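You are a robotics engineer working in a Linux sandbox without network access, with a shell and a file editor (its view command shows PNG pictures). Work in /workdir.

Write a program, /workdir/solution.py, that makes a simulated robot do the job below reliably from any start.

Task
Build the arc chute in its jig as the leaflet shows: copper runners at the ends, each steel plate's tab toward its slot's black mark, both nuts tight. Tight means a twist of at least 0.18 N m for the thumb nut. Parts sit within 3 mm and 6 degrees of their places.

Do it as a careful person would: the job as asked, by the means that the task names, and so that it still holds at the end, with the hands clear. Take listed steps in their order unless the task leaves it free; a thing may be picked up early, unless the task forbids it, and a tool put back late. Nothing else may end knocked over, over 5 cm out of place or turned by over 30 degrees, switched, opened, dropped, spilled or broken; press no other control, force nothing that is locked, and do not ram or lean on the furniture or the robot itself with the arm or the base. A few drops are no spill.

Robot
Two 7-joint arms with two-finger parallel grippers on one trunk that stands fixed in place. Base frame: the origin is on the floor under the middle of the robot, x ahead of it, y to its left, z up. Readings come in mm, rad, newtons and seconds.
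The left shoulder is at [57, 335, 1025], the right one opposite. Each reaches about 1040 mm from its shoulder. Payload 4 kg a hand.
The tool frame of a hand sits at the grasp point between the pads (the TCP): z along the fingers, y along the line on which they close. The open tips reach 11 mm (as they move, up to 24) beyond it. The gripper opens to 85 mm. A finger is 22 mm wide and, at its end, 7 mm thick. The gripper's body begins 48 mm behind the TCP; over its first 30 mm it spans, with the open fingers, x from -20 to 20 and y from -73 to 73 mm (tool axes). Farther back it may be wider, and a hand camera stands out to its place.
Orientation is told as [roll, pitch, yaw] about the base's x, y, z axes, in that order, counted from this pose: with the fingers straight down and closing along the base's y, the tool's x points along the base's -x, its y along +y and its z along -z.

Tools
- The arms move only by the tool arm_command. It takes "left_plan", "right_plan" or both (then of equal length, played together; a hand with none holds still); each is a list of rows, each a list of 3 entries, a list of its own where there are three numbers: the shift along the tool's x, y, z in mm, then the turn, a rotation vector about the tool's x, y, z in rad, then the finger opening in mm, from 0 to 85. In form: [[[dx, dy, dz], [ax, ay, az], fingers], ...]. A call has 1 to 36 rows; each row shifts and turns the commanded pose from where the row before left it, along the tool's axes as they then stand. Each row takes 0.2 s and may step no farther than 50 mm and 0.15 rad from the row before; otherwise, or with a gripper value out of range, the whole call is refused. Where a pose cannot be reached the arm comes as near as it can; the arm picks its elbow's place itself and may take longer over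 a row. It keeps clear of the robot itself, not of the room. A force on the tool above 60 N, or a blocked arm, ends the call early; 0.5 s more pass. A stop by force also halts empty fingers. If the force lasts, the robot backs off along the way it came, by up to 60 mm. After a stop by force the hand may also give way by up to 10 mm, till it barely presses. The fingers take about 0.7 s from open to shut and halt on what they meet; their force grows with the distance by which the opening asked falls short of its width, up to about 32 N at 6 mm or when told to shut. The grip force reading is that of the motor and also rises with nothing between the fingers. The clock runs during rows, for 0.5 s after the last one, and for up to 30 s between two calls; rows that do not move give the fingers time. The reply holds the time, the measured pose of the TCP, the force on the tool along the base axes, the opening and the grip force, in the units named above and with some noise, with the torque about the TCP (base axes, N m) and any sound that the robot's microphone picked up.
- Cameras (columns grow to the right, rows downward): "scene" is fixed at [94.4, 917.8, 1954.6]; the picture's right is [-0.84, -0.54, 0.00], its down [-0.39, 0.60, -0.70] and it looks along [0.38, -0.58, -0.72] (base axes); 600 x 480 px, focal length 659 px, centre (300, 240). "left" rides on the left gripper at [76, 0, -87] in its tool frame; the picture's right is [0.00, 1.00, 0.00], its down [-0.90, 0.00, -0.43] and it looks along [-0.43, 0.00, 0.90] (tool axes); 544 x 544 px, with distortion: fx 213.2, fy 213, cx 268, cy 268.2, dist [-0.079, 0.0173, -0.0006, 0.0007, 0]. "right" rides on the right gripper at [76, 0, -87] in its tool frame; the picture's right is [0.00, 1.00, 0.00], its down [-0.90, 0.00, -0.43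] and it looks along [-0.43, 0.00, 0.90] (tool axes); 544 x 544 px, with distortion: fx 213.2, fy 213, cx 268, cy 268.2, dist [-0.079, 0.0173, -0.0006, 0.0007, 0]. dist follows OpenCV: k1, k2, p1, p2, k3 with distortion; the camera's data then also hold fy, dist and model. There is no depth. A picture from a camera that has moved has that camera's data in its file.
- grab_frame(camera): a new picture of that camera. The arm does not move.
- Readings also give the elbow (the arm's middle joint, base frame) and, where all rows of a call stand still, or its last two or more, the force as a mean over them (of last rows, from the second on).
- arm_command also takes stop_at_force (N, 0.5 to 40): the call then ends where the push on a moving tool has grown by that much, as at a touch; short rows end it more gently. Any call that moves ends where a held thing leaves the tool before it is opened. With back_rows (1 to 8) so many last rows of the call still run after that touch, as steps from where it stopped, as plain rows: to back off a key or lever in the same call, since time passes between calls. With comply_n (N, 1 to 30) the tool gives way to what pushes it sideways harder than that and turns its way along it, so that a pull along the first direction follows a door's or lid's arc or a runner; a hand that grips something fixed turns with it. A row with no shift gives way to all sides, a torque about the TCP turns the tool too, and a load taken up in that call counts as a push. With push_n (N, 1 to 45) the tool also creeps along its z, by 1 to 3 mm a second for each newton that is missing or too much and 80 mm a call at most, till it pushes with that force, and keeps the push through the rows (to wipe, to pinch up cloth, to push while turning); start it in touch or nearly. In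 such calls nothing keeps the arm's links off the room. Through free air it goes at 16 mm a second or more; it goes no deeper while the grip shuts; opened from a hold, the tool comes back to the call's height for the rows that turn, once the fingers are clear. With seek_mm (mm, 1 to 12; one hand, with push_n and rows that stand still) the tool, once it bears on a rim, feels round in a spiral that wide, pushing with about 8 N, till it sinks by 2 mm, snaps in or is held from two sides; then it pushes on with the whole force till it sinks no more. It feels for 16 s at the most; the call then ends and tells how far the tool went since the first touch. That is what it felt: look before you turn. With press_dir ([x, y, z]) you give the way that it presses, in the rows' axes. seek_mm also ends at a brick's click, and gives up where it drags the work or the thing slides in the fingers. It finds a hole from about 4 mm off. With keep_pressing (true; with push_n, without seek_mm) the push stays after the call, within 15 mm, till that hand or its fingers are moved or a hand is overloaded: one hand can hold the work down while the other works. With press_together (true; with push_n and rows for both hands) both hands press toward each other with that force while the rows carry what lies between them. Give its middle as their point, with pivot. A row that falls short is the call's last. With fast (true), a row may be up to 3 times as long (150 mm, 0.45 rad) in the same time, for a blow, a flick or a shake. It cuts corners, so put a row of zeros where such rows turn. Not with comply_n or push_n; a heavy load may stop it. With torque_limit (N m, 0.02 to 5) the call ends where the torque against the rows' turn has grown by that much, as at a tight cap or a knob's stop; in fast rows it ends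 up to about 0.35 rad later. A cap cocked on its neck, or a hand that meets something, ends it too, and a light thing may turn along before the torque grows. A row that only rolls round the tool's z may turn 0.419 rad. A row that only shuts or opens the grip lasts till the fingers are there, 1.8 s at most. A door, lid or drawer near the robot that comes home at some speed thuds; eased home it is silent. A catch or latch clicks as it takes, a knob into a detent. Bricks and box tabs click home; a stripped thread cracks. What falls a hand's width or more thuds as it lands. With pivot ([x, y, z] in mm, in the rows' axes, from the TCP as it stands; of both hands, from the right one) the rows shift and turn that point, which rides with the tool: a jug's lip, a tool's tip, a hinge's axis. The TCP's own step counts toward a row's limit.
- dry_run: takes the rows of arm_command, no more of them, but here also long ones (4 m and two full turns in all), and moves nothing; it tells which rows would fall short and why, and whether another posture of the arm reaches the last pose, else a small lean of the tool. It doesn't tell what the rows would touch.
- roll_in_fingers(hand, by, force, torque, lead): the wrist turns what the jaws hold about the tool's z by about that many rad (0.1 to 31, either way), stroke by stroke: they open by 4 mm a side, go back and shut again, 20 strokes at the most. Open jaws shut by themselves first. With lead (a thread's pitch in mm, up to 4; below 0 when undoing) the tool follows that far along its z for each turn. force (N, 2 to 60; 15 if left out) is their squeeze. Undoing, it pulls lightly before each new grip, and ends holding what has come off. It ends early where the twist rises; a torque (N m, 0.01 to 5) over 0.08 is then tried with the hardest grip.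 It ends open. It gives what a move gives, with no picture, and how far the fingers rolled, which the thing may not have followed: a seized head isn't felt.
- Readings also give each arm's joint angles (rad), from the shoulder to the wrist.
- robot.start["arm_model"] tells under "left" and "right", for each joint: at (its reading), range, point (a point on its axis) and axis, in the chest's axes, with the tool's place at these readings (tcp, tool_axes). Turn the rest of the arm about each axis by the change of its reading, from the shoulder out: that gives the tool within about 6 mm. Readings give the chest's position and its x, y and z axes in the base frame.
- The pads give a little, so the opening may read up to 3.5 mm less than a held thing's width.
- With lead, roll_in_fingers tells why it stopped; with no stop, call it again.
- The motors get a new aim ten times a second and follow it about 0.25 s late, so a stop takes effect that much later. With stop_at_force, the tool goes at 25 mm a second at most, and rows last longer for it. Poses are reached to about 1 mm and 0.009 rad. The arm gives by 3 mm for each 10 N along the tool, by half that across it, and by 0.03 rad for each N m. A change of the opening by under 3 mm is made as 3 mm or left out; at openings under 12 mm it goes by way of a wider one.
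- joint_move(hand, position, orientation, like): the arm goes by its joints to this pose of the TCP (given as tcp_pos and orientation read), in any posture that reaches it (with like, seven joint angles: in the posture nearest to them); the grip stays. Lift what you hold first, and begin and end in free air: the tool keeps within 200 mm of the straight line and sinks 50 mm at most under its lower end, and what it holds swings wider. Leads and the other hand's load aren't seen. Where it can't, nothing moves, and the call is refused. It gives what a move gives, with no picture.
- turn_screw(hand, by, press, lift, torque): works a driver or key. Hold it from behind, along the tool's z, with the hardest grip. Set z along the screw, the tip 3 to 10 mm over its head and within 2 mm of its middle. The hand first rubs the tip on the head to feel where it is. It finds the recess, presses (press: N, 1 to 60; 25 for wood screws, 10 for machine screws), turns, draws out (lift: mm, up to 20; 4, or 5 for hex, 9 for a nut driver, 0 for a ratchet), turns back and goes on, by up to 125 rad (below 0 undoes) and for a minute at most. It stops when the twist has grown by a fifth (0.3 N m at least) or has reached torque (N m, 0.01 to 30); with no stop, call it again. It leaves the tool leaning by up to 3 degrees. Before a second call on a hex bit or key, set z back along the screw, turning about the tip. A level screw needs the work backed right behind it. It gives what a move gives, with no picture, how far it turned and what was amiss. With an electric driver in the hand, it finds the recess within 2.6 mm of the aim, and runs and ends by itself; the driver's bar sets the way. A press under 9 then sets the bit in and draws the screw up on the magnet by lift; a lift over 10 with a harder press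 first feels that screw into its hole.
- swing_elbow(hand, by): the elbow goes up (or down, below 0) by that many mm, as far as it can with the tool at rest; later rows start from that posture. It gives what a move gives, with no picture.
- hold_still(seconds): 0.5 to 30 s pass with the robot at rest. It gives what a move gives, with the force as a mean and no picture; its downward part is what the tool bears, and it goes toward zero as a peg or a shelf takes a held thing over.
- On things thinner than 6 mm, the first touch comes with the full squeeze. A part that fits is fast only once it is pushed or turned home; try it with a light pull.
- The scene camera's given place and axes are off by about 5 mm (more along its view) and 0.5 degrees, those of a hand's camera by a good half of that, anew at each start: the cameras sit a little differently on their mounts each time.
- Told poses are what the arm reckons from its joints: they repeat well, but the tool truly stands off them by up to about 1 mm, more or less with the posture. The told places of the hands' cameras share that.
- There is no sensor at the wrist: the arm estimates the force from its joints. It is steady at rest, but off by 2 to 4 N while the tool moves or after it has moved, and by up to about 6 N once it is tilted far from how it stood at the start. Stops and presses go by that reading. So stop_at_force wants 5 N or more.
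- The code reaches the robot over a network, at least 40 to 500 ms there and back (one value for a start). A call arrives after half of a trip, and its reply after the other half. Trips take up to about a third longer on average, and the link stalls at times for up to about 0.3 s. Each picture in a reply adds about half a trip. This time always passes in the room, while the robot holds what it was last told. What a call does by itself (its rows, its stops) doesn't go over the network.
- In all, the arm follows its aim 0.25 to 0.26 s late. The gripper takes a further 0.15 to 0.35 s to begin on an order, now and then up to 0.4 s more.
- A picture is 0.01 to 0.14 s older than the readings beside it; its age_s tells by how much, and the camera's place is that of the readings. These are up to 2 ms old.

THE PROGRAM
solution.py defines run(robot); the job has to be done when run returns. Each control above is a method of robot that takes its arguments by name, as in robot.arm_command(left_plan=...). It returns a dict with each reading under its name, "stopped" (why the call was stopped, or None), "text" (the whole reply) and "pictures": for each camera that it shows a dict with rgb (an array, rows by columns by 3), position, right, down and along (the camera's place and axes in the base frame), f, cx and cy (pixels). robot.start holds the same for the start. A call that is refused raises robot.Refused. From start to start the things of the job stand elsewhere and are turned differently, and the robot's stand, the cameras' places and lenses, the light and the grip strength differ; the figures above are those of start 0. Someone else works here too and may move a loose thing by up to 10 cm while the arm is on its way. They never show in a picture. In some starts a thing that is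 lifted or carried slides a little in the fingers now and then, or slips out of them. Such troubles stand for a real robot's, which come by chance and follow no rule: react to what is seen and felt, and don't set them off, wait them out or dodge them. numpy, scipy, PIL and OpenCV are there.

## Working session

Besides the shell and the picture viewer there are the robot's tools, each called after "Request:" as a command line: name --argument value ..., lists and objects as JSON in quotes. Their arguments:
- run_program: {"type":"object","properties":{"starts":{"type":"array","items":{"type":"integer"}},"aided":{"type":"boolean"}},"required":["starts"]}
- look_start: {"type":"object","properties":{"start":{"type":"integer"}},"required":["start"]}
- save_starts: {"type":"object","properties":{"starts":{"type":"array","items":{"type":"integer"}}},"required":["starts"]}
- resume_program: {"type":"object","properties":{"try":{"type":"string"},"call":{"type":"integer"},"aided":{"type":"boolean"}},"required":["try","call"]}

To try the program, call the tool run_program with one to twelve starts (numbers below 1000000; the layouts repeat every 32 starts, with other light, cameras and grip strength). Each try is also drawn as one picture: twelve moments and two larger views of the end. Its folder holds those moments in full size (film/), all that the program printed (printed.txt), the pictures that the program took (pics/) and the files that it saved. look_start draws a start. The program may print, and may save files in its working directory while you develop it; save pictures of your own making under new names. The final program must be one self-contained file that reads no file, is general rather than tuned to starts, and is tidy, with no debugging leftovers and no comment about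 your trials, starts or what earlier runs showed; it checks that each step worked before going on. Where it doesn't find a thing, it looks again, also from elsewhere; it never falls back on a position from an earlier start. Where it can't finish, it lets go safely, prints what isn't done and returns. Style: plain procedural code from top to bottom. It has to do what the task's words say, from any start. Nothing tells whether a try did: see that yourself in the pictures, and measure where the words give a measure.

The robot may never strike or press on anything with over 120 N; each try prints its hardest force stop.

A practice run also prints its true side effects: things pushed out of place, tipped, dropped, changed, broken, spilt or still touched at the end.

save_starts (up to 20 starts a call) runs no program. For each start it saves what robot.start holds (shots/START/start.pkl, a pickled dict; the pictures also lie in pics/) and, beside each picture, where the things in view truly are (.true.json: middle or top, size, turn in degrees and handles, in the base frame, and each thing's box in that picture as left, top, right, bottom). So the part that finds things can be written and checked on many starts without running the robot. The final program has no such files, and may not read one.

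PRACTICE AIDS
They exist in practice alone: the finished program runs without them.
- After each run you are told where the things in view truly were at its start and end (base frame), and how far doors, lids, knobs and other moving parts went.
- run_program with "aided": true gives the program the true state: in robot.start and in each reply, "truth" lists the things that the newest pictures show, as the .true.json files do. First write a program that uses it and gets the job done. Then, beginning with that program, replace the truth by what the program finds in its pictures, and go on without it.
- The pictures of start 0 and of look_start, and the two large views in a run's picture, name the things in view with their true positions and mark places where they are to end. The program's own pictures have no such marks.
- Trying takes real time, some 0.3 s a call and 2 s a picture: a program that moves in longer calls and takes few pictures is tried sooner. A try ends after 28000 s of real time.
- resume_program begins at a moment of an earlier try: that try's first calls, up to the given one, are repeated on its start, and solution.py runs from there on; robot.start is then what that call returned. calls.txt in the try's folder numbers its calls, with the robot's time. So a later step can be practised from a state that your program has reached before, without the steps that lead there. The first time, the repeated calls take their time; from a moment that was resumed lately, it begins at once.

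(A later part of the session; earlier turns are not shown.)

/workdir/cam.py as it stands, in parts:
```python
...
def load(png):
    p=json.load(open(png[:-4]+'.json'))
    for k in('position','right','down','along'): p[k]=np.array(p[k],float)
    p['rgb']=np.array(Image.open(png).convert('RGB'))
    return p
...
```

Request:
run_program --starts '[136,137,138,139,140,141,142,143]' --aided true

```text
start 136: the program ran to its end; ended at 1656 s after 687 calls; force stops 0; side effects: none; picture: runs/045_start136/film.png
truly, at the start (base frame, mm): arc runner middle [750.0, 345.0, 784.0], turned -90.0 degrees; splitter plate middle [750.0, 323.0, 784.0], turned -90.0 degrees; splitter plate middle [750.0, 301.0, 784.0], turned -90.0 degrees; splitter plate middle [750.0, 281.0, 784.0], turned -90.0 degrees; splitter plate middle [750.0, 259.0, 784.0], turned -90.0 degrees; splitter plate middle [750.0, 237.0, 784.0], turned -90.0 degrees; splitter plate middle [750.0, 215.0, 784.0], turned -90.0 degrees; splitter plate middle [750.0, -213.0, 784.0], turned -90.0 degrees; splitter plate middle [750.0, -235.0, 784.0], turned -90.0 degrees; splitter plate middle [750.0, -257.0, 784.0], turned -90.0 degrees; splitter plate middle [750.0, -281.0, 784.0], turned -90.0 degrees; splitter plate middle [750.0, -301.0, 784.0], turned -90.0 degrees; splitter plate middle [750.0, -325.0, 784.0], turned -90.0 degrees; arc runner middle [750.0, -345.0, 784.0], turned -90.0 degrees; chute hood middle [651.0, 320.0, 759.0], turned -72.0 degrees; flame filter middle [608.0, -430.0, 744.0], turned -52.0 degrees
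truly, at the end (base frame, mm): chute hood middle [726.0, 0.0, 812.0], turned -90.0 degrees; flame filter middle [725.0, 0.0, 836.0], turned 90.0 degrees; vent grille middle [725.0, 0.0, 846.0], turned 90.0 degrees; thumb nut middle [581.0, 474.0, 748.0], turned 24.0 degrees; thumb nut middle [754.0, -464.0, 748.0], turned -142.0 degrees
The arc chute is built and both nuts are tight.

start 137: the program ran to its end; ended at 280 s after 119 calls; force stops 0; side effects: chute plate5 is still touched; picture: runs/045_start137/film.png
truly, at the start (base frame, mm): arc runner middle [750.0, 345.0, 784.0], turned -90.0 degrees; splitter plate middle [750.0, 323.0, 784.0], turned -90.0 degrees; splitter plate middle [750.0, 301.0, 784.0], turned -90.0 degrees; splitter plate middle [750.0, 281.0, 784.0], turned -90.0 degrees; splitter plate middle [750.0, 259.0, 784.0], turned -90.0 degrees; splitter plate middle [750.0, 237.0, 784.0], turned -90.0 degrees; splitter plate middle [750.0, 215.0, 784.0], turned -90.0 degrees; splitter plate middle [750.0, -213.0, 784.0], turned -90.0 degrees; splitter plate middle [750.0, -235.0, 784.0], turned -90.0 degrees; splitter plate middle [750.0, -257.0, 784.0], turned -90.0 degrees; splitter plate middle [750.0, -281.0, 784.0], turned -90.0 degrees; splitter plate middle [750.0, -301.0, 784.0], turned -90.0 degrees; splitter plate middle [750.0, -325.0, 784.0], turned -90.0 degrees; arc runner middle [750.0, -345.0, 784.0], turned -90.0 degrees; chute hood middle [602.0, 214.0, 759.0], turned -94.0 degrees; flame filter middle [551.0, -287.0, 744.0], turned 64.0 degrees
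truly, at the end (base frame, mm): arc runner middle [725.0, 66.0, 791.0], turned -90.0 degrees; splitter plate middle [750.0, 323.0, 784.0], turned -90.0 degrees; splitter plate middle [750.0, 301.0, 784.0], turned -90.0 degrees; splitter plate middle [750.0, 281.0, 784.0], turned -90.0 degrees; splitter plate middle [750.0, 259.0, 784.0], turned -90.0 degrees; splitter plate middle [574.0, 424.0, 1036.0], turned -163.0 degrees; splitter plate middle [726.0, 55.0, 791.0], turned 90.0 degrees; splitter plate middle [750.0, -213.0, 784.0], turned -90.0 degrees; splitter plate middle [750.0, -235.0, 784.0], turned -90.0 degrees; splitter plate middle [750.0, -257.0, 784.0], turned -90.0 degrees; splitter plate middle [750.0, -281.0, 784.0], turned -90.0 degrees; splitter plate middle [750.0, -301.0, 784.0], turned -90.0 degrees; splitter plate middle [750.0, -325.0, 784.0], turned -90.0 degrees; arc runner middle [725.0, -65.0, 791.0], turned -90.0 degrees; chute hood middle [602.0, 214.0, 759.0], turned -94.0 degrees; flame filter middle [551.0, -287.0, 744.0], turned 64.0 degrees
Stopped because it found no way there; nothing moved. Not done: runners and plates, hood, filter, grille, nuts.
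The left hand could not be taken clear.

start 138: the program ran to its end; ended at 1927 s after 754 calls; force stops 0; side effects: none; picture: runs/045_start138/film.png
truly, at the start (base frame, mm): arc runner middle [750.0, 395.0, 784.0], turned -90.0 degrees; splitter plate middle [750.0, 373.0, 784.0], turned -90.0 degrees; splitter plate middle [750.0, 351.0, 784.0], turned -90.0 degrees; splitter plate middle [750.0, 331.0, 784.0], turned -90.0 degrees; splitter plate middle [750.0, 309.0, 784.0], turned -90.0 degrees; splitter plate middle [750.0, 287.0, 784.0], turned -90.0 degrees; splitter plate middle [750.0, 265.0, 784.0], turned -90.0 degrees; splitter plate middle [750.0, -163.0, 784.0], turned -90.0 degrees; splitter plate middle [750.0, -185.0, 784.0], turned -90.0 degrees; splitter plate middle [750.0, -207.0, 784.0], turned -90.0 degrees; splitter plate middle [750.0, -231.0, 784.0], turned -90.0 degrees; splitter plate middle [750.0, -251.0, 784.0], turned -90.0 degrees; splitter plate middle [750.0, -275.0, 784.0], turned -90.0 degrees; arc runner middle [750.0, -295.0, 784.0], turned -90.0 degrees; chute hood middle [599.0, 283.0, 759.0], turned -51.0 degrees; flame filter middle [529.0, -216.0, 744.0], turned 101.0 degrees
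truly, at the end (base frame, mm): chute hood middle [725.0, 50.0, 812.0], turned -90.0 degrees; flame filter middle [726.0, 50.0, 836.0], turned 90.0 degrees; vent grille middle [726.0, 49.0, 846.0], turned -90.0 degrees; thumb nut middle [869.0, 456.0, 748.0], turned 155.0 degrees; thumb nut middle [648.0, -293.0, 748.0], turned 80.0 degrees
The arc chute is built and both nuts are tight.

start 139: the program ran to its end; ended at 828 s after 326 calls; force stops 0; side effects: chute plate1 is still touched; picture: runs/045_start139/film.png
truly, at the start (base frame, mm): arc runner middle [750.0, 345.0, 784.0], turned -90.0 degrees; splitter plate middle [750.0, 323.0, 784.0], turned -90.0 degrees; splitter plate middle [750.0, 301.0, 784.0], turned -90.0 degrees; splitter plate middle [750.0, 281.0, 784.0], turned -90.0 degrees; splitter plate middle [750.0, 259.0, 784.0], turned -90.0 degrees; splitter plate middle [750.0, 237.0, 784.0], turned -90.0 degrees; splitter plate middle [750.0, 215.0, 784.0], turned -90.0 degrees; splitter plate middle [750.0, -213.0, 784.0], turned -90.0 degrees; splitter plate middle [750.0, -235.0, 784.0], turned -90.0 degrees; splitter plate middle [750.0, -257.0, 784.0], turned -90.0 degrees; splitter plate middle [750.0, -281.0, 784.0], turned -90.0 degrees; splitter plate middle [750.0, -301.0, 784.0], turned -90.0 degrees; splitter plate middle [750.0, -325.0, 784.0], turned -90.0 degrees; arc runner middle [750.0, -345.0, 784.0], turned -90.0 degrees; chute hood middle [555.0, 149.0, 759.0], turned 116.0 degrees; flame filter middle [622.0, -308.0, 744.0], turned -59.0 degrees
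truly, at the end (base frame, mm): arc runner middle [725.0, 66.0, 791.0], turned -90.0 degrees; splitter plate middle [579.0, 520.0, 969.0], turned -141.0 degrees; splitter plate middle [725.0, -25.0, 791.0], turned 90.0 degrees; splitter plate middle [725.0, -4.0, 791.0], turned 90.0 degrees; splitter plate middle [725.0, 15.0, 791.0], turned 90.0 degrees; splitter plate middle [725.0, 35.0, 791.0], turned 90.0 degrees; splitter plate middle [726.0, 56.0, 791.0], turned 90.0 degrees; splitter plate middle [750.0, -213.0, 784.0], turned -90.0 degrees; splitter plate middle [750.0, -235.0, 784.0], turned -90.0 degrees; splitter plate middle [750.0, -257.0, 784.0], turned -90.0 degrees; splitter plate middle [750.0, -281.0, 784.0], turned -90.0 degrees; splitter plate middle [750.0, -301.0, 784.0], turned -90.0 degrees; splitter plate middle [750.0, -325.0, 784.0], turned -90.0 degrees; arc runner middle [725.0, -65.0, 791.0], turned -90.0 degrees; chute hood middle [555.0, 149.0, 759.0], turned 116.0 degrees; flame filter middle [622.0, -308.0, 744.0], turned -59.0 degrees
Stopped because it found no way there; nothing moved. Not done: runners and plates, hood, filter, grille, nuts.
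The left hand could not be taken clear.

start 140: the program ran to its end; ended at 1515 s after 597 calls; force stops 0; side effects: none; picture: runs/045_start140/film.png
truly, at the start (base frame, mm): arc runner middle [750.0, 295.0, 784.0], turned -90.0 degrees; splitter plate middle [750.0, 273.0, 784.0], turned -90.0 degrees; splitter plate middle [750.0, 251.0, 784.0], turned -90.0 degrees; splitter plate middle [750.0, 231.0, 784.0], turned -90.0 degrees; splitter plate middle [750.0, 209.0, 784.0], turned -90.0 degrees; splitter plate middle [750.0, 187.0, 784.0], turned -90.0 degrees; splitter plate middle [750.0, 165.0, 784.0], turned -90.0 degrees; splitter plate middle [750.0, -263.0, 784.0], turned -90.0 degrees; splitter plate middle [750.0, -285.0, 784.0], turned -90.0 degrees; splitter plate middle [750.0, -307.0, 784.0], turned -90.0 degrees; splitter plate middle [750.0, -331.0, 784.0], turned -90.0 degrees; splitter plate middle [750.0, -351.0, 784.0], turned -90.0 degrees; splitter plate middle [750.0, -375.0, 784.0], turned -90.0 degrees; arc runner middle [750.0, -395.0, 784.0], turned -90.0 degrees; chute hood middle [610.0, 221.0, 759.0], turned 84.0 degrees; flame filter middle [592.0, -328.0, 744.0], turned 134.0 degrees
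truly, at the end (base frame, mm): chute hood middle [726.0, -50.0, 812.0], turned 90.0 degrees; flame filter middle [725.0, -50.0, 836.0], turned -90.0 degrees; vent grille middle [725.0, -50.0, 846.0], turned 90.0 degrees; thumb nut middle [790.0, 355.0, 748.0], turned -117.0 degrees; thumb nut middle [569.0, -561.0, 748.0], turned 27.0 degrees
The arc chute is built and both nuts are tight.

start 141: the program ran to its end; ended at 1507 s after 620 calls; force stops 0; side effects: none; picture: runs/045_start141/film.png
truly, at the start (base frame, mm): arc runner middle [750.0, 395.0, 784.0], turned -90.0 degrees; splitter plate middle [750.0, 373.0, 784.0], turned -90.0 degrees; splitter plate middle [750.0, 351.0, 784.0], turned -90.0 degrees; splitter plate middle [750.0, 331.0, 784.0], turned -90.0 degrees; splitter plate middle [750.0, 309.0, 784.0], turned -90.0 degrees; splitter plate middle [750.0, 287.0, 784.0], turned -90.0 degrees; splitter plate middle [750.0, 265.0, 784.0], turned -90.0 degrees; splitter plate middle [750.0, -163.0, 784.0], turned -90.0 degrees; splitter plate middle [750.0, -185.0, 784.0], turned -90.0 degrees; splitter plate middle [750.0, -207.0, 784.0], turned -90.0 degrees; splitter plate middle [750.0, -231.0, 784.0], turned -90.0 degrees; splitter plate middle [750.0, -251.0, 784.0], turned -90.0 degrees; splitter plate middle [750.0, -275.0, 784.0], turned -90.0 degrees; arc runner middle [750.0, -295.0, 784.0], turned -90.0 degrees; chute hood middle [617.0, 361.0, 759.0], turned 88.0 degrees; flame filter middle [600.0, -143.0, 744.0], turned -18.0 degrees
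truly, at the end (base frame, mm): chute hood middle [725.0, 49.0, 812.0], turned -90.0 degrees; flame filter middle [725.0, 49.0, 836.0], turned 90.0 degrees; vent grille middle [725.0, 49.0, 846.0], turned -90.0 degrees; thumb nut middle [661.0, 567.0, 748.0], turned -62.0 degrees; thumb nut middle [562.0, -341.0, 748.0], turned 36.0 degrees
The arc chute is built and both nuts are tight.

start 142: the program ran to its end; ended at 1484 s after 634 calls; force stops 0; side effects: none; picture: runs/045_start142/film.png
truly, at the start (base frame, mm): arc runner middle [750.0, 345.0, 784.0], turned -90.0 degrees; splitter plate middle [750.0, 323.0, 784.0], turned -90.0 degrees; splitter plate middle [750.0, 301.0, 784.0], turned -90.0 degrees; splitter plate middle [750.0, 281.0, 784.0], turned -90.0 degrees; splitter plate middle [750.0, 259.0, 784.0], turned -90.0 degrees; splitter plate middle [750.0, 237.0, 784.0], turned -90.0 degrees; splitter plate middle [750.0, 215.0, 784.0], turned -90.0 degrees; splitter plate middle [750.0, -213.0, 784.0], turned -90.0 degrees; splitter plate middle [750.0, -235.0, 784.0], turned -90.0 degrees; splitter plate middle [750.0, -257.0, 784.0], turned -90.0 degrees; splitter plate middle [750.0, -281.0, 784.0], turned -90.0 degrees; splitter plate middle [750.0, -301.0, 784.0], turned -90.0 degrees; splitter plate middle [750.0, -325.0, 784.0], turned -90.0 degrees; arc runner middle [750.0, -345.0, 784.0], turned -90.0 degrees; chute hood middle [587.0, 254.0, 759.0], turned -50.0 degrees; flame filter middle [614.0, -266.0, 744.0], turned 90.0 degrees
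truly, at the end (base frame, mm): chute hood middle [724.0, 0.0, 812.0], turned 90.0 degrees; flame filter middle [725.0, 1.0, 836.0], turned -90.0 degrees; vent grille middle [725.0, 0.0, 846.0], turned 90.0 degrees; thumb nut middle [563.0, 418.0, 748.0], turned -148.0 degrees; thumb nut middle [631.0, -527.0, 748.0], turned 68.0 degrees
The arc chute is built and both nuts are tight.

start 143: the program ran to its end; ended at 1395 s after 558 calls; force stops 0; side effects: none; picture: runs/045_start143/film.png
truly, at the start (base frame, mm): arc runner middle [750.0, 295.0, 784.0], turned -90.0 degrees; splitter plate middle [750.0, 273.0, 784.0], turned -90.0 degrees; splitter plate middle [750.0, 251.0, 784.0], turned -90.0 degrees; splitter plate middle [750.0, 231.0, 784.0], turned -90.0 degrees; splitter plate middle [750.0, 209.0, 784.0], turned -90.0 degrees; splitter plate middle [750.0, 187.0, 784.0], turned -90.0 degrees; splitter plate middle [750.0, 165.0, 784.0], turned -90.0 degrees; splitter plate middle [750.0, -263.0, 784.0], turned -90.0 degrees; splitter plate middle [750.0, -285.0, 784.0], turned -90.0 degrees; splitter plate middle [750.0, -307.0, 784.0], turned -90.0 degrees; splitter plate middle [750.0, -331.0, 784.0], turned -90.0 degrees; splitter plate middle [750.0, -351.0, 784.0], turned -90.0 degrees; splitter plate middle [750.0, -375.0, 784.0], turned -90.0 degrees; arc runner middle [750.0, -395.0, 784.0], turned -90.0 degrees; chute hood middle [601.0, 143.0, 759.0], turned 28.0 degrees; flame filter middle [582.0, -233.0, 744.0], turned -23.0 degrees
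truly, at the end (base frame, mm): chute hood middle [725.0, -50.0, 812.0], turned -90.0 degrees; flame filter middle [726.0, -51.0, 836.0], turned 90.0 degrees; vent grille middle [726.0, -49.0, 846.0], turned -90.0 degrees; thumb nut middle [565.0, 436.0, 748.0], turned 6.0 degrees; thumb nut middle [588.0, -411.0, 748.0], turned -98.0 degrees
The arc chute is built and both nuts are tight.
```

```bash
cd /workdir; cp v/final_v7.py solution.py; for s in 137 139; do echo == $s; awk '/SABOTAGE|LOST/{n=NR} {a[NR]=$0} END{for(i=n-5;i<=NR;i++) print a[i]}' runs/045_start$s/log.txt | grep -v "^# find\|^# refine" | sed 's/fit_plates>fit_plate>fit_plate>//; s/>travel>reach_for//' | cut -c1-190 | head -32; done
```

```text
== 137
78 t189 l take_plate <753.1 235.9 825.3 | -0.5 -30.1 180.0> w 6.1 F [0.8, 0.3, 0.3] Tz 0.0 J0.0,0.9,-0.3,1.5,0.8,0.4,-0.8  
79 t190 l take_plate>seize>grip <753.1 235.9 825.1 | -0.5 -30.1 180.0> w 2.3 F [0.6, 0.4, 0.3] Tz 0.0 J0.0,0.9,-0.3,1.5,0.8,0.4,-0.8  
80 t191 l take_plate>reach_for <753.1 236.1 855.5 | -0.5 -30.1 180.0> w 2.3 F [1.4, 0.6, 0.2] Tz 0.0 J-0.0,0.8,-0.3,1.4,0.8,0.5,-0.7  
# SABOTAGE
81 t194 l turn_plate>carry_plate <645.2 235.4 882.1 | -0.7 -30.3 -179.6> w 0.0 F [0.5, 0.6, -0.3] Tz -0.08 J0.0,0.6,-0.2,1.8,0.8,0.3,-0.9  STOP the held thing left the tool (dev) left hand
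# LOST <645.2 235.4 882.1 | -0.7 -30.3 -179.6>
82 t196 l grip <645.2 235.4 882.2 | -0.7 -30.3 -179.6> w 6.1 F [0.5, 0.6, -0.2] Tz -0.07 J0.0,0.6,-0.2,1.8,0.8,0.3,-0.9  
83 t197 l reach_for <644.9 236.1 914.4 | -0.7 -30.3 -179.6> w 6.1 F [1.5, 0.2, 0.9] Tz 0.01 J-0.0,0.5,-0.3,1.8,0.8,0.4,-0.9  
84 t201 l recover_plate>survey>park <510.7 270.5 1079.9 | 0.0 -25.1 179.7> w 84.7 F [0.5, 0.5, -0.5] Tz 0.2 J-0.4,0.1,-0.7,1.8,0.2,0.9,-0.3  
85 t205 r recover_plate>survey>park <510.3 -270.4 1080.1 | 0.1 -24.9 -179.9> w 85.3 F [0.4, -0.5, -2.5] Tz 0.14 J-0.9,0.2,-1.2,1.8,0.4,0.9,-0.5  
86 t206 r recover_plate>survey>park>unwind <510.4 -270.4 1079.9 | 0.1 -24.9 -179.9> w 85.3 F [0.3, -0.5, -2.5] Tz 0.14 J-0.9,0.2,-1.2,1.8,0.4,0.9,-0.5  
87 t209 r recover_plate>survey>park>unwind <510.4 -269.6 1080.0 | 0.1 -24.8 180.0> w 85.3 F [0.1, -1.1, -1.6] Tz 0.06 J-0.2,0.1,-0.4,1.8,0.1,0.9,-0.3  
88 PIC p013 left recover_plate>survey
89 PIC p014 right recover_plate>survey
90 t218 r recover_plate>search_plate>park <469.2 -450.7 1079.9 | -0.1 -25.1 179.7> w 85.3 F [-0.1, 0.1, -0.7] Tz -0.06 J-0.6,0.0,-0.1,1.8,-0.2,0.9,0.5  
91 t222 l recover_plate>search_plate <624.1 375.5 904.9 | 0.5 -24.9 179.8> w 84.7 F [0.5, 1.4, 0.5] Tz 0.14 J-0.4,0.6,-0.5,1.8,0.5,0.5,-0.3  
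92 t223 l recover_plate>search_plate <625.2 375.9 905.2 | 0.0 -24.9 179.7> w 84.7 F [0.1, 0.5, 0.8] Tz 0.04 J-0.4,0.6,-0.5,1.8,0.5,0.5,-0.3  
93 PIC p015 left recover_plate>search_plate
94 t225 l recover_plate>search_plate <675.5 295.0 905.8 | -0.2 -29.7 -179.9> w 84.7 F [0.1, 1.4, 1.5] Tz -0.2 J-0.1,0.6,-0.3,1.7,0.6,0.4,-0.6  
95 PIC p016 left recover_plate>search_plate
96 t228 l recover_plate>search_plate <675.1 205.3 905.9 | -0.2 -30.1 -179.8> w 84.7 F [0.1, 1.6, 1.0] Tz -0.01 J0.1,0.6,-0.2,1.7,0.6,0.4,-0.8  
97 PIC p017 left recover_plate>search_plate
98 t231 l recover_plate>search_plate <625.4 95.4 906.2 | 0.2 -25.3 180.0> w 84.7 F [2.3, 1.7, -0.2] Tz -0.08 J0.4,0.6,-0.2,1.6,0.6,0.6,-0.9  
99 PIC p018 left recover_plate>search_plate
100 t234 l recover_plate>search_plate <525.2 165.2 906.1 | -0.1 -39.7 179.8> w 84.7 F [-0.1, 1.5, 0.8] Tz 0.08 J1.3,0.6,1.1,2.3,1.2,-0.2,-1.7  
101 PIC p019 left recover_plate>search_plate
102 t237 l recover_plate>search_plate <515.4 275.2 906.4 | 0.4 -39.7 179.9> w 84.7 F [0.8, 0.8, -0.2] Tz -0.1 J1.1,0.6,1.3,2.4,1.2,-0.6,-1.4  
103 PIC p020 left recover_plate>search_plate
# located [0.58 1.74 1.74 0.73 0.81 1.26]
# found <673.8 210.0 741.0 | -116.7 0.0 90.0> 1.74
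# pickup 17.61 [left <683.6 205.1 756.6 | -26.7 0.0 180.0> 58 0 [-0.00 0.00 28.00] 44]
104 t252 r recover_plate>pick_up>park <469.5 -450.8 1079.9 | 0.2 -24.9 -179.8> w 85.3 F [-0.6, -0.5, -1.0] Tz 0.0 J-0.6,0.0,-0.1,1.8,-0.2,0.9,0.5  
== 139
286 t735 l recover_plate>pick_up>reach_for <637.8 318.5 835.7 | 7.3 0.1 -178.4> w 2.4 F [0.3, 0.0, -1.7] Tz -0.03 J-0.2,0.9,-0.4,1.3,0.4,1.1,-0.4  
287 t738 l recover_plate>pick_up>lay_flat <590.3 415.8 785.8 | 7.2 0.1 -159.8> w 2.4 F [0.3, -1.6, -1.7] Tz 0.01 J-0.1,0.9,-0.3,1.5,0.7,1.0,-0.6  
288 t740 l recover_plate>pick_up>lay_flat <590.7 415.8 772.6 | 7.2 0.2 -159.9> w 2.4 F [-0.2, -0.6, -1.7] Tz -0.13 J-0.1,0.9,-0.2,1.5,0.7,1.0,-0.6  
289 t741 l recover_plate>pick_up>lay_flat>grip <591.0 415.9 773.2 | 7.2 -0.1 -160.3> w 26.9 F [0.0, -0.8, -1.0] Tz -0.11 J-0.1,0.9,-0.3,1.5,0.7,1.0,-0.6  
290 t743 l recover_plate>pick_up>lay_flat>reach_for <590.2 416.4 843.4 | 7.2 -0.1 -160.3> w 26.9 F [-1.0, -0.2, -1.2] Tz -0.12 J-0.1,0.8,-0.3,1.4,0.6,1.1,-0.5  
# LOST <590.2 416.4 843.4 | 7.2 -0.1 -160.3>
291 t744 l reach_for <590.4 415.7 875.6 | 7.2 -0.1 -160.3> w 26.9 F [-0.6, -1.7, -1.9] Tz -0.23 J-0.1,0.8,-0.3,1.4,0.6,1.1,-0.5  
292 t749 l recover_plate>survey>park <509.8 268.6 1079.2 | -0.1 -25.1 -179.8> w 85.2 F [0.9, 0.1, 0.2] Tz -0.07 J-0.4,0.1,-0.6,1.8,0.2,0.9,-0.3  
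293 t750 l recover_plate>survey>park <510.4 270.2 1079.9 | -0.1 -25.1 -179.8> w 85.2 F [0.8, 0.0, 0.1] Tz -0.07 J-0.4,0.1,-0.6,1.8,0.2,0.9,-0.3  
294 t753 r recover_plate>survey>park <509.1 -269.7 1079.8 | 0.2 -25.0 180.0> w 85.2 F [-1.8, 0.0, -1.7] Tz 0.08 J0.1,0.1,-0.1,1.8,0.1,0.9,-0.2  
295 PIC p050 left recover_plate>survey
296 PIC p051 right recover_plate>survey
297 t763 r recover_plate>search_plate>park <469.4 -449.6 1079.2 | 0.2 -25.0 180.0> w 85.2 F [-1.1, 1.4, -1.6] Tz 0.16 J-0.2,-0.0,0.2,1.9,-0.2,0.9,0.5  
298 t767 l recover_plate>search_plate <578.5 556.8 905.5 | -0.1 -25.0 -179.8> w 85.2 F [1.9, 0.0, -0.6] Tz 0.08 J-0.9,0.6,-0.5,1.7,0.2,0.5,0.3  
299 t769 l recover_plate>search_plate <579.5 556.7 905.8 | -0.1 -25.0 -179.8> w 85.2 F [1.8, -0.5, -0.7] Tz 0.04 J-0.9,0.6,-0.5,1.7,0.2,0.5,0.3  
300 PIC p052 left recover_plate>search_plate
301 t772 l recover_plate>search_plate <630.4 476.5 906.6 | 0.2 -29.8 179.8> w 85.2 F [1.3, 1.3, 0.4] Tz -0.09 J-0.6,0.6,-0.4,1.8,0.2,0.3,0.2  
302 PIC p053 left recover_plate>search_plate
303 t774 l recover_plate>search_plate <629.9 386.7 906.5 | 0.1 -30.2 180.0> w 85.2 F [1.8, 0.3, 0.1] Tz -0.02 J-0.3,0.5,-0.2,1.9,0.2,0.3,-0.1  
304 PIC p054 left recover_plate>search_plate
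305 t778 l recover_plate>search_plate <580.3 276.8 905.9 | -0.0 -25.1 179.9> w 85.2 F [0.0, 1.5, 0.1] Tz -0.12 J0.1,0.4,-0.1,1.9,0.2,0.4,-0.3  
306 PIC p055 left recover_plate>search_plate
307 t781 l recover_plate>search_plate <479.9 346.1 906.6 | -0.1 -40.0 179.8> w 85.2 F [2.2, 0.4, -0.3] Tz 0.02 J0.1,0.2,0.2,2.5,0.4,-0.3,-0.3  
308 PIC p056 left recover_plate>search_plate
309 t784 l recover_plate>search_plate <469.3 456.1 905.6 | 0.3 -40.1 180.0> w 85.2 F [1.8, 0.7, -0.2] Tz 0.08 J-0.5,0.3,0.1,2.4,1.1,-0.4,-0.6  
310 PIC p057 left recover_plate>search_plate
# located [0.72 1.84 1.84 0.32 0.29 1.84]
# found <606.8 403.1 741.0 | -82.3 0.0 90.0> 1.84
# pickup 16.87 [left <617.7 404.6 756.6 | 7.7 0.0 180.0> 58 0 [0.00 0.00 28.00] 44]
311 t799 r recover_plate>pick_up>park <469.6 -449.6 1080.5 | -0.2 -25.0 179.9> w 85.2 F [-1.2, 0.7, -2.9] Tz 0.09 J-0.2,-0.0,0.2,1.8,-0.2,0.9,0.5  
312 t805 l recover_plate>pick_up <617.1 404.4 800.6 | 7.8 0.2 -179.8> w 58.3 F [1.5, -0.7, -0.9] Tz 0.0 J0.3,0.9,0.8,1.4,2.5,-1.1,-2.7  
313 t807 l recover_plate>pick_up <617.8 404.4 764.3 | 7.7 0.1 -179.8> w 58.3 F [0.5, -0.8, -0.7] Tz -0.01 J0.3,1.0,0.7,1.4,2.4,-1.0,-2.6  
```

View /workdir/runs/045_start137/film.png

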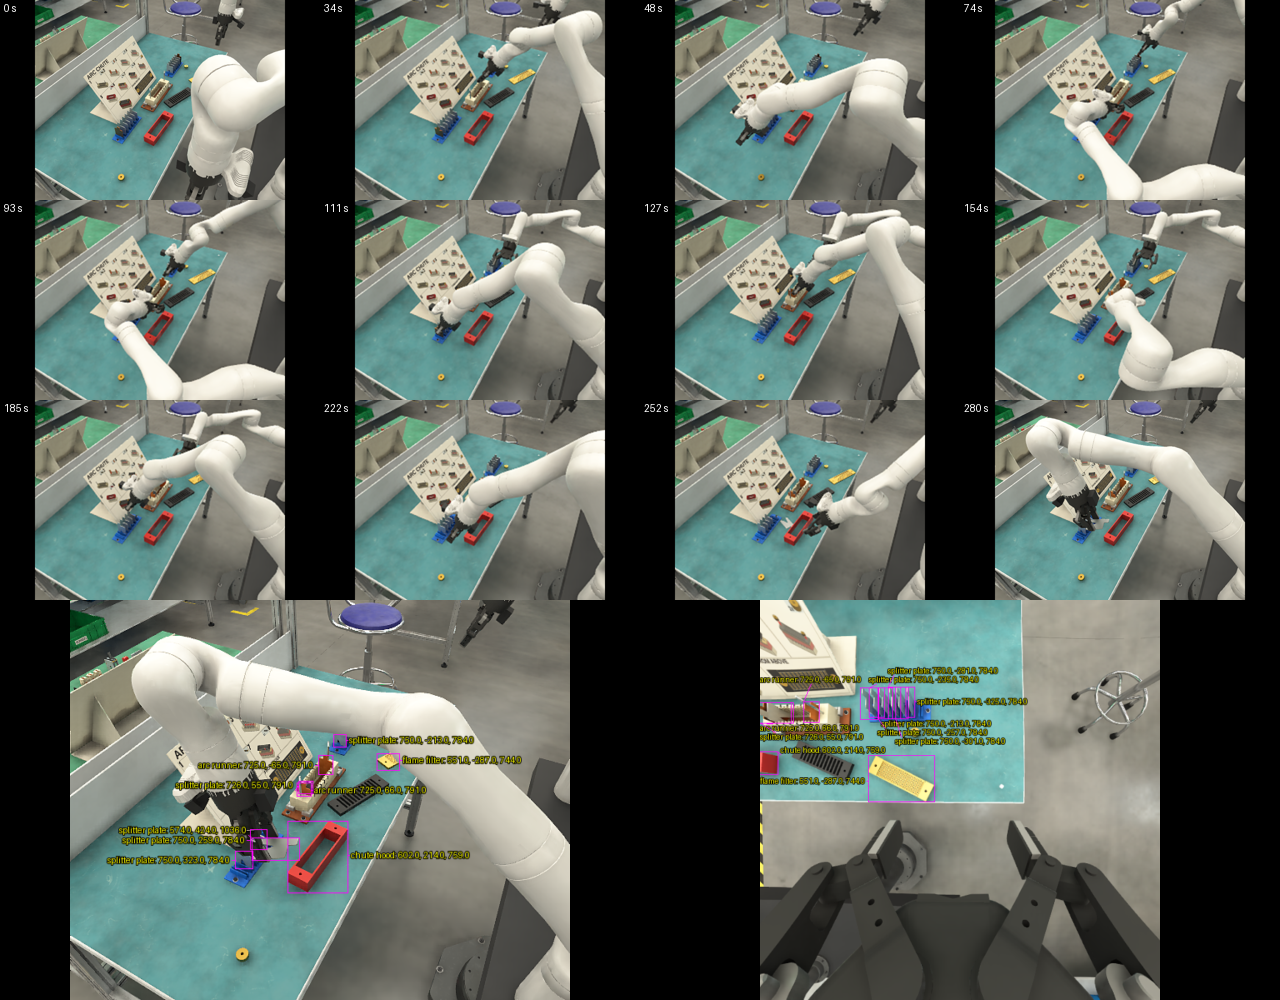

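```bash
cd /workdir; for s in 137 139; do echo == $s; tail -22 runs/045_start$s/log.txt | grep -v "^# find\|^# refine" | sed 's/fit_plates>fit_plate>fit_plate>//; s/recover_plate>//; s/>travel>reach_for//; s/ F \[.*Tz [-0-9.]*//' | cut -c1-215; done; python3 - <<'E'
import pickle
d=pickle.load(open('/workdir/shots/0/start.pkl','rb'));m=d['arm_model']['left']
print(m.keys() if isinstance(m,dict) else type(m))
js=m['joints'] if 'joints' in m else m
for j in (js if isinstance(js,list) else []): print(j['range'],j['at'])
E
cat kin.py | head -40
```

```text
== 137
104 t252 r pick_up>park <469.5 -450.8 1079.9 | 0.2 -24.9 -179.8> w 85.3 J-0.6,0.0,-0.1,1.8,-0.2,0.9,0.5  
105 t256 l pick_up <683.8 205.1 801.9 | -26.5 -0.2 -179.7> w 58.0 J0.6,1.1,1.0,1.1,2.3,-1.3,-2.4  
106 t258 l pick_up <684.5 204.7 764.9 | -27.0 -0.1 -179.8> w 58.0 J0.6,1.2,1.0,1.1,2.2,-1.3,-2.4  
107 t261 l pick_up <683.2 205.4 759.7 | -26.9 0.0 180.0> w 58.0 J0.6,1.2,0.9,1.1,2.2,-1.3,-2.4  STOP stopped in row 8 (left hand): the force on the tool changed by as much as was asked; the c
# touched <-0.5 -0.1 -3.1 | 0.2 0.0 -0.0>
108 t262 l pick_up>seize>grip <683.7 205.1 762.0 | -26.8 -0.1 180.0> w 44.1 J0.6,1.2,1.0,1.1,2.2,-1.3,-2.4  
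109 t264 l pick_up>reach_for <684.4 204.9 821.6 | -26.9 -0.2 180.0> w 44.1 J0.6,1.1,1.0,1.0,2.3,-1.4,-2.4  
110 t265 l pick_up>reach_for <682.7 205.2 822.5 | -26.9 -0.1 180.0> w 44.1 J0.6,1.1,1.0,1.0,2.3,-1.4,-2.4  
# odd {'left hand out of reach, approached as far as the arm can': 'row 9 (row 9: joint 6, 7 at its end (1 is at the shoulder); short by 13.0 mm and 0.14 rad)'}
111 t268 l pick_up>hand_over <616.0 139.6 849.8 | 9.9 14.4 179.4> w 44.1 J0.7,1.4,1.7,0.9,1.6,-2.1,-3.1  
# odd {'left hand out of reach, approached as far as the arm can': 'row 1 (row 1: joint 6, 7 at its end (1 is at the shoulder); short by 11.0 mm and 0.122 rad)'}
112 t269 l pick_up>hand_over <613.9 139.5 850.2 | 10.3 14.2 178.9> w 44.1 J0.7,1.4,1.7,0.9,1.6,-2.0,-3.1  
# NOTE short <610.0 -4.7 836.6 | 90.0 44.9 180.0> [0.68 1.41 1.74 0.94 1.61 -2.05 -3.05] [row 1 (row 1: joint 6, 7 at its end (1 is at the shoulder); short by 11.0 mm and 0.122 rad)]
# odd {'left hand out of reach, approached as far as the arm can': 'row 3 (row 3: joint 6, 7 at its end (1 is at the shoulder); short by 34.0 mm and 0.0 rad)'}
113 t270 l pick_up>hand_over>travel>unwind <596.9 135.3 914.3 | 10.3 14.2 178.9> w 44.1 J0.7,1.3,1.6,0.9,1.8,-2.1,-3.1  
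# UNFINISHED it found no way there; nothing moved
114 t274 l withdraw>put_down <656.0 442.0 798.1 | 10.0 13.8 -179.3> w 44.1 J0.2,1.4,1.4,0.8,2.0,-1.8,-2.7  
115 t276 l withdraw>put_down <611.1 432.7 828.2 | 17.0 16.9 -179.8> w 44.1 J0.2,1.3,1.4,1.0,2.0,-1.8,-2.7  
# NOTE short <583.9 421.5 852.3 | 21.8 18.7 180.0> [0.22 1.31 1.40 0.96 2.01 -1.84 -2.70] [row 3 (row 3: joint 6, 7 at its end (1 is at the shoulder); short by 34.0 mm and 0.0 rad)]
# odd {'left hand out of reach, approached as far as the arm can': 'row 7 (row 7: joint 6, 7 at its end (1 is at the shoulder); short by 18.0 mm and 0.0 rad)'}
116 t278 l withdraw>put_down>travel>unwind <590.6 429.3 1053.0 | 16.9 16.6 179.9> w 44.1 J-0.0,0.9,0.6,0.6,2.7,-2.1,-3.1  
117 t280 r withdraw>park <469.9 -450.2 1080.0 | 0.2 -24.9 -179.8> w 85.3 J-0.6,0.0,-0.1,1.8,-0.2,0.9,0.5  
== 139
312 t805 l pick_up <617.1 404.4 800.6 | 7.8 0.2 -179.8> w 58.3 J0.3,0.9,0.8,1.4,2.5,-1.1,-2.7  
313 t807 l pick_up <617.8 404.4 764.3 | 7.7 0.1 -179.8> w 58.3 J0.3,1.0,0.7,1.4,2.4,-1.0,-2.6  
314 t810 l pick_up <618.4 404.4 759.4 | 7.8 -0.1 179.8> w 58.3 J0.2,1.0,0.7,1.4,2.4,-1.0,-2.6  STOP stopped in row 8 (left hand): the force on the tool changed by as much as was asked; the c
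# touched <0.7 0.2 -2.8 | -0.1 0.1 -0.2>
315 t812 l pick_up>seize>grip <619.1 405.7 761.9 | 7.6 -0.2 -179.9> w 43.9 J0.2,1.0,0.7,1.4,2.4,-1.0,-2.6  
316 t814 l pick_up>reach_for <618.4 404.4 820.9 | 7.6 0.1 179.8> w 43.9 J0.3,0.9,0.8,1.4,2.4,-1.1,-2.6  
317 t815 l pick_up>reach_for <618.6 405.0 822.2 | 7.6 -0.3 180.0> w 43.9 J0.3,0.9,0.8,1.4,2.4,-1.1,-2.6  
# odd {'left hand out of reach, approached as far as the arm can': 'row 6 (row 6: joint 6, 7 at its end (1 is at the shoulder); short by 10.0 mm and 0.052 rad)'}
318 t818 l pick_up>hand_over <614.2 279.4 851.4 | 32.3 13.5 179.6> w 43.9 J0.5,1.4,1.8,1.1,1.6,-2.0,-3.1  
# odd {'left hand out of reach, approached as far as the arm can': 'row 1 (row 1: joint 6, 7 at its end (1 is at the shoulder); short by 31.0 mm and 0.122 rad)'}
319 t819 l pick_up>hand_over <612.5 277.8 850.4 | 32.6 13.8 179.6> w 43.9 J0.5,1.4,1.8,1.1,1.6,-2.0,-3.1  
# NOTE short <610.0 -3.5 835.5 | 90.0 44.8 180.0> [0.52 1.42 1.76 1.14 1.65 -2.05 -3.06] [row 1 (row 1: joint 6, 7 at its end (1 is at the shoulder); short by 31.0 mm and 0.122 rad)]
# odd {'left hand out of reach, approached as far as the arm can': 'row 2 (row 2: joint 6, 7 at its end (1 is at the shoulder); short by 34.0 mm and 0.0 rad)'}
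320 t820 l pick_up>hand_over>travel>unwind <606.3 272.2 883.1 | 32.5 13.7 179.1> w 43.9 J0.5,1.3,1.7,1.1,1.7,-2.1,-3.1  
# UNFINISHED it found no way there; nothing moved
# odd {'left hand out of reach, approached as far as the arm can': 'row 11 (row 11: joint 6, 7 at its end (1 is at the shoulder); short by 12.0 mm and 0.0 rad)'}
321 t824 l withdraw>put_down <644.9 558.0 905.6 | 32.0 13.3 179.4> w 43.9 J-0.2,1.3,1.6,0.4,1.7,-2.1,-3.1  
322 t825 l withdraw>put_down <626.2 544.4 872.3 | 37.1 16.1 179.5> w 43.9 J-0.1,1.3,1.5,0.6,1.8,-2.0,-3.0  
# NOTE short <613.1 532.7 852.3 | 40.9 18.5 180.0> [-0.11 1.31 1.47 0.63 1.83 -2.00 -3.04] [row 11 (row 11: joint 6, 7 at its end (1 is at the shoulder); short by 12.0 mm and 0.0 rad)]
# odd {'left hand out of reach, approached as far as the arm can': 'row 4 (row 4: joint 6, 7 at its end (1 is at the shoulder); short by 11.0 mm and 0.0 rad)'}
323 t826 l withdraw>put_down>travel>unwind <594.0 532.1 984.8 | 37.1 15.9 179.5> w 43.9 J-0.1,1.1,1.2,0.6,2.2,-2.0,-3.1  
324 t828 r withdraw>park <469.9 -449.6 1080.2 | -0.3 -25.0 180.0> w 85.2 J-0.2,-0.0,0.2,1.8,-0.2,0.9,0.5  
dict_keys(['at', 'range', 'point', 'axis', 'slides', 'tcp', 'tool_axes'])
import numpy as np, pickle
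from scipy.spatial.transform import Rotation as Rot
R0=np.diag([-1.,1,-1])
def rv(v): return Rot.from_rotvec(v).as_matrix()
def tool(yaw,tilt,az=0):
    # yaw of the hand, then lean the fingers forward (toward azimuth az) by tilt; degrees
    ax=np.array([np.sin(np.radians(az)),-np.cos(np.radians(az)),0])
    return rv(ax*np.radians(tilt))@rv([0,0,np.radians(yaw)])@R0
def eul(R): return Rot.from_matrix(R@R0).as_euler('xyz')
def fk(m,q,chest=np.array([0,0,1024.8])):
    R=np.eye(3);t=np.zeros(3);P=[];A=[]
    for i in range(7):
        a=np.array(m['axis'][i]);a=a/np.linalg.norm(a);p=np.array(m['point'][i])
        P.append(R@p+t+chest);A.append(R@a)
        Ri=rv(a*(q[i]-m['at'][i]))
        t=t+R@(p-Ri@p);R=R@Ri
    return R@np.array(m['tcp'])+t+chest,R@np.array(m['tool_axes']).T,np.array(P),np.array(A)
def ik(m,p,R,q0,it=100):
    q=np.array(q0,float);lo,hi=np.array(m['range']).T
    for _ in range(it):
        pp,RR,P,A=fk(m,q)
        e=np.r_[(p-pp)/300,Rot.from_matrix(R@RR.T).as_rotvec()]
        if np.linalg.norm(e)<1e-4: return q,True
        J=np.vstack([np.cross(A,pp-P).T/300,A.T])
        dq=J.T@np.linalg.solve(J@J.T+1e-4*np.eye(6),e)
        dq*=min(1,0.3/np.abs(dq).max())
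        q=np.clip(q+dq,lo,hi)
    return q,False
M=pickle.load(open('/workdir/shots/0/start.pkl','rb'))['arm_model']
if __name__=='__main__':
    np.set_printoptions(precision=2,suppress=True,linewidth=150)
    print(fk(M['left'],[0.293, 0.644, 0.463, 0.976, -0.271, 1.574, -3.058])[:2])
    print(fk(M['right'],[0.298, 0.651, 0.464, 0.962, -0.271, 1.583, -3.065])[:2])
    for h,s in(('left',1),('right',-1)):
      for p,y,t in [((750,280,840),180,20),((750,0,870),180,20),((750,0,870),180,30),((750,0,870),0,20),((750,-60,870),180,30),((764,280,840),180,0),((750,280,840),0,20),((620,280,840),90,0)]:
        for j3 in(-.6,0,.6):
          for j7 in ((0,) if y else (-2.9,2.9)):
            q,ok=ik(M[h],np.array(p)*[1,s,1],tool(y,t),[0.2,0.9,j3,0.9,0,1.2,j7])
            print(h,p,y,t,ok,q,fk(M[h],q)[2][3])
```

```bash
cd /workdir; python3 - <<'E'
import glob,re,collections
enter=collections.defaultdict(list);deep=[]
for d in sorted(glob.glob('runs/039_start*')+glob.glob('runs/04[015]_start*')):
    st={}
    for l in open(d+'/log.txt'):
        m=re.match(r'(\d+) t\d+ ([lr]) (\S+) <(.*?)>.* J([-0-9.,]+)',l)
        if not m: continue
        J=[float(x) for x in m.group(5).split(',')];h=m.group(2);f='>'.join([x for x in m.group(3).split('>') if x not in('travel','reach_for','fit_plate','fit_plates','bring','grip')][-2:])
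        if J[5]<0.05 and h not in st: st[h]=[f,m.group(1),m.group(4),J[5],abs(J[4]),0]
        if h in st:
            s=st[h];s[3]=min(s[3],J[5]);s[4]=max(s[4],abs(J[4]));s[5]+=1
            if J[5]>0.05:
                enter[s[0]].append(s[3])
                if s[3]<-0.75: deep.append((d[5:],*s,f))
                del st[h]
    for s in st.values(): deep.append((d[5:],*s,'END'))
for k,v in enter.items(): print(k,len(v),min(v))
for x in deep: print(*x)
E
```

```text
thread>carry_part 16 -1.5
right_nut>press 23 -0.3
take>grasp 47 -1.5
take>right_nut 38 -1.3
recover_plate>search_plate 203 -1.4
pick_up>hand_over 96 -0.5
right_nut>grasp 4 -0.2
make_room>grasp 5 -1.3
recover_plate>pick_up 6 -1.6
set_down>carry_part 5 -1.1
recover_plate>rake 3 -0.0
lay_down>set_down 1 0.0
039_start112 take>grasp 281 578.5 171.6 828.3 | -7.8 -35.0 179.9 -1.5 2.9 18 park>unwind
039_start114 take>right_nut 448 527.4 -300.1 882.2 | -9.7 -34.8 180.0 -1.0 2.6 20 park>unwind
040_start118 make_room>grasp 358 577.5 -45.0 878.1 | 68.9 -35.0 179.9 -1.3 2.9 14 park>unwind
040_start118 take>grasp 540 594.1 268.8 828.4 | 6.7 -35.3 179.7 -1.5 2.9 18 park>unwind
040_start120 take>grasp 318 576.2 -313.9 809.1 | -26.2 -35.1 -179.9 -1.4 2.8 17 park>unwind
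040_start121 take>grasp 588 575.4 223.8 827.8 | 14.2 -35.0 -179.7 -1.5 2.7 18 park>unwind
040_start122 recover_plate>pick_up 118 661.1 191.2 802.5 | 0.9 -0.2 179.9 -1.3 2.5 12 park>unwind
040_start123 set_down>carry_part 426 620.9 -268.0 792.3 | 90.0 -35.3 179.9 -1.1 2.8 9 park>unwind
040_start123 make_room>grasp 502 603.5 145.1 898.0 | -96.1 -35.2 -179.9 -1.1 2.9 15 park>unwind
040_start123 thread>carry_part 675 627.5 -58.5 862.4 | 89.5 -34.9 -179.7 -1.5 2.8 15 park>unwind
040_start124 recover_plate>search_plate 185 522.9 242.7 906.1 | -0.2 -39.9 -179.8 -1.3 2.7 16 park>unwind
040_start124 recover_plate>search_plate 272 524.9 -131.5 906.3 | -0.1 -39.9 -179.8 -1.3 2.6 17 park>unwind
040_start124 take>right_nut 682 607.3 -197.1 882.7 | 10.0 -34.8 180.0 -1.3 2.7 27 park>unwind
040_start127 recover_plate>search_plate 77 500.9 -160.7 906.7 | -0.0 -39.9 -179.9 -1.1 2.5 10 park>unwind
040_start127 set_down>carry_part 451 772.9 383.4 812.6 | -29.9 -35.0 179.8 -0.9 2.8 9 park>unwind
040_start127 recover_plate>search_plate 474 514.5 128.7 906.3 | 0.0 -40.1 -179.8 -0.9 2.7 16 park>unwind
041_start128 recover_plate>search_plate 539 514.6 -158.9 906.1 | 0.1 -39.9 180.0 -1.3 2.6 13 park>unwind
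041_start129 set_down>carry_part 363 731.9 479.5 814.8 | -0.1 -35.1 180.0 -1.0 2.6 10 park>unwind
041_start129 recover_plate>search_plate 807 501.1 167.5 906.1 | -0.3 -40.0 179.8 -1.3 2.5 14 park>unwind
041_start129 recover_plate>search_plate 876 524.0 -160.4 906.1 | 0.2 -39.9 -179.9 -1.2 2.6 15 park>unwind
041_start131 recover_plate>search_plate 443 488.6 274.3 905.9 | -0.2 -40.0 180.0 -1.1 2.7 13 park>unwind
041_start131 recover_plate>search_plate 553 488.6 262.2 906.3 | -0.1 -40.2 -179.8 -1.1 2.7 14 park>unwind
041_start131 recover_plate>search_plate 849 514.1 -106.0 905.9 | 0.4 -39.9 179.7 -1.4 2.2 15 park>unwind
041_start131 recover_plate>search_plate 978 569.8 193.9 905.5 | -0.2 -40.2 -179.9 -1.3 2.5 17 park>unwind
041_start132 take>grasp 828 575.0 -328.4 878.8 | -17.9 -34.9 179.8 -1.4 2.9 19 park>unwind
041_start133 thread>carry_part 548 625.9 -9.9 864.2 | 90.0 -34.8 179.8 -1.5 2.8 15 park>unwind
045_start136 recover_plate>search_plate 51 523.4 -190.2 905.7 | 0.3 -39.7 180.0 -1.1 2.6 14 park>unwind
045_start136 thread>carry_part 638 628.2 -7.8 862.4 | 89.7 -34.8 -179.9 -1.4 2.8 15 park>unwind
045_start137 recover_plate>search_plate 100 525.2 165.2 906.1 | -0.1 -39.7 179.8 -2.1 2.7 14 END
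045_start138 recover_plate>search_plate 150 479.3 108.0 906.7 | 0.1 -39.8 180.0 -1.2 2.4 15 park>unwind
045_start138 recover_plate>search_plate 182 487.5 106.4 906.5 | -0.1 -39.8 180.0 -1.4 2.7 13 park>unwind
045_start138 recover_plate>pick_up 424 689.9 -187.5 816.9 | 6.4 0.1 178.3 -1.4 2.6 13 park>unwind
045_start139 recover_plate>search_plate 307 479.9 346.1 906.6 | -0.1 -40.0 179.8 -2.1 2.5 14 END
045_start140 recover_plate>search_plate 102 512.9 217.0 905.8 | -0.1 -39.9 180.0 -1.3 2.5 15 park>unwind
045_start140 thread>carry_part 551 627.3 -58.6 862.8 | 89.7 -35.1 180.0 -1.4 2.9 13 park>unwind
045_start141 recover_plate>search_plate 99 525.1 216.3 906.5 | 0.1 -39.9 179.9 -1.3 2.5 16 park>unwind
045_start141 recover_plate>pick_up 408 786.8 -183.0 834.1 | 2.7 -15.9 176.3 -1.6 2.9 14 park>unwind
045_start142 recover_plate>search_plate 188 480.4 153.5 906.2 | -0.1 -39.9 -179.9 -1.2 2.5 14 park>unwind
045_start143 recover_plate>pick_up 90 586.2 226.7 804.1 | -112.4 8.2 -179.9 -1.1 2.7 11 park>unwind
045_start143 recover_plate>search_plate 171 524.2 120.5 906.3 | -0.3 -39.9 -179.8 -1.1 0.7 9 pick_up>lay_flat
045_start143 recover_plate>search_plate 299 521.7 171.5 905.9 | -0.0 -40.0 179.9 -1.3 2.5 16 park>unwind
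045_start143 take>grasp 508 573.6 -229.8 808.8 | -23.9 -35.2 -179.7 -1.4 2.9 17 park>unwind
```

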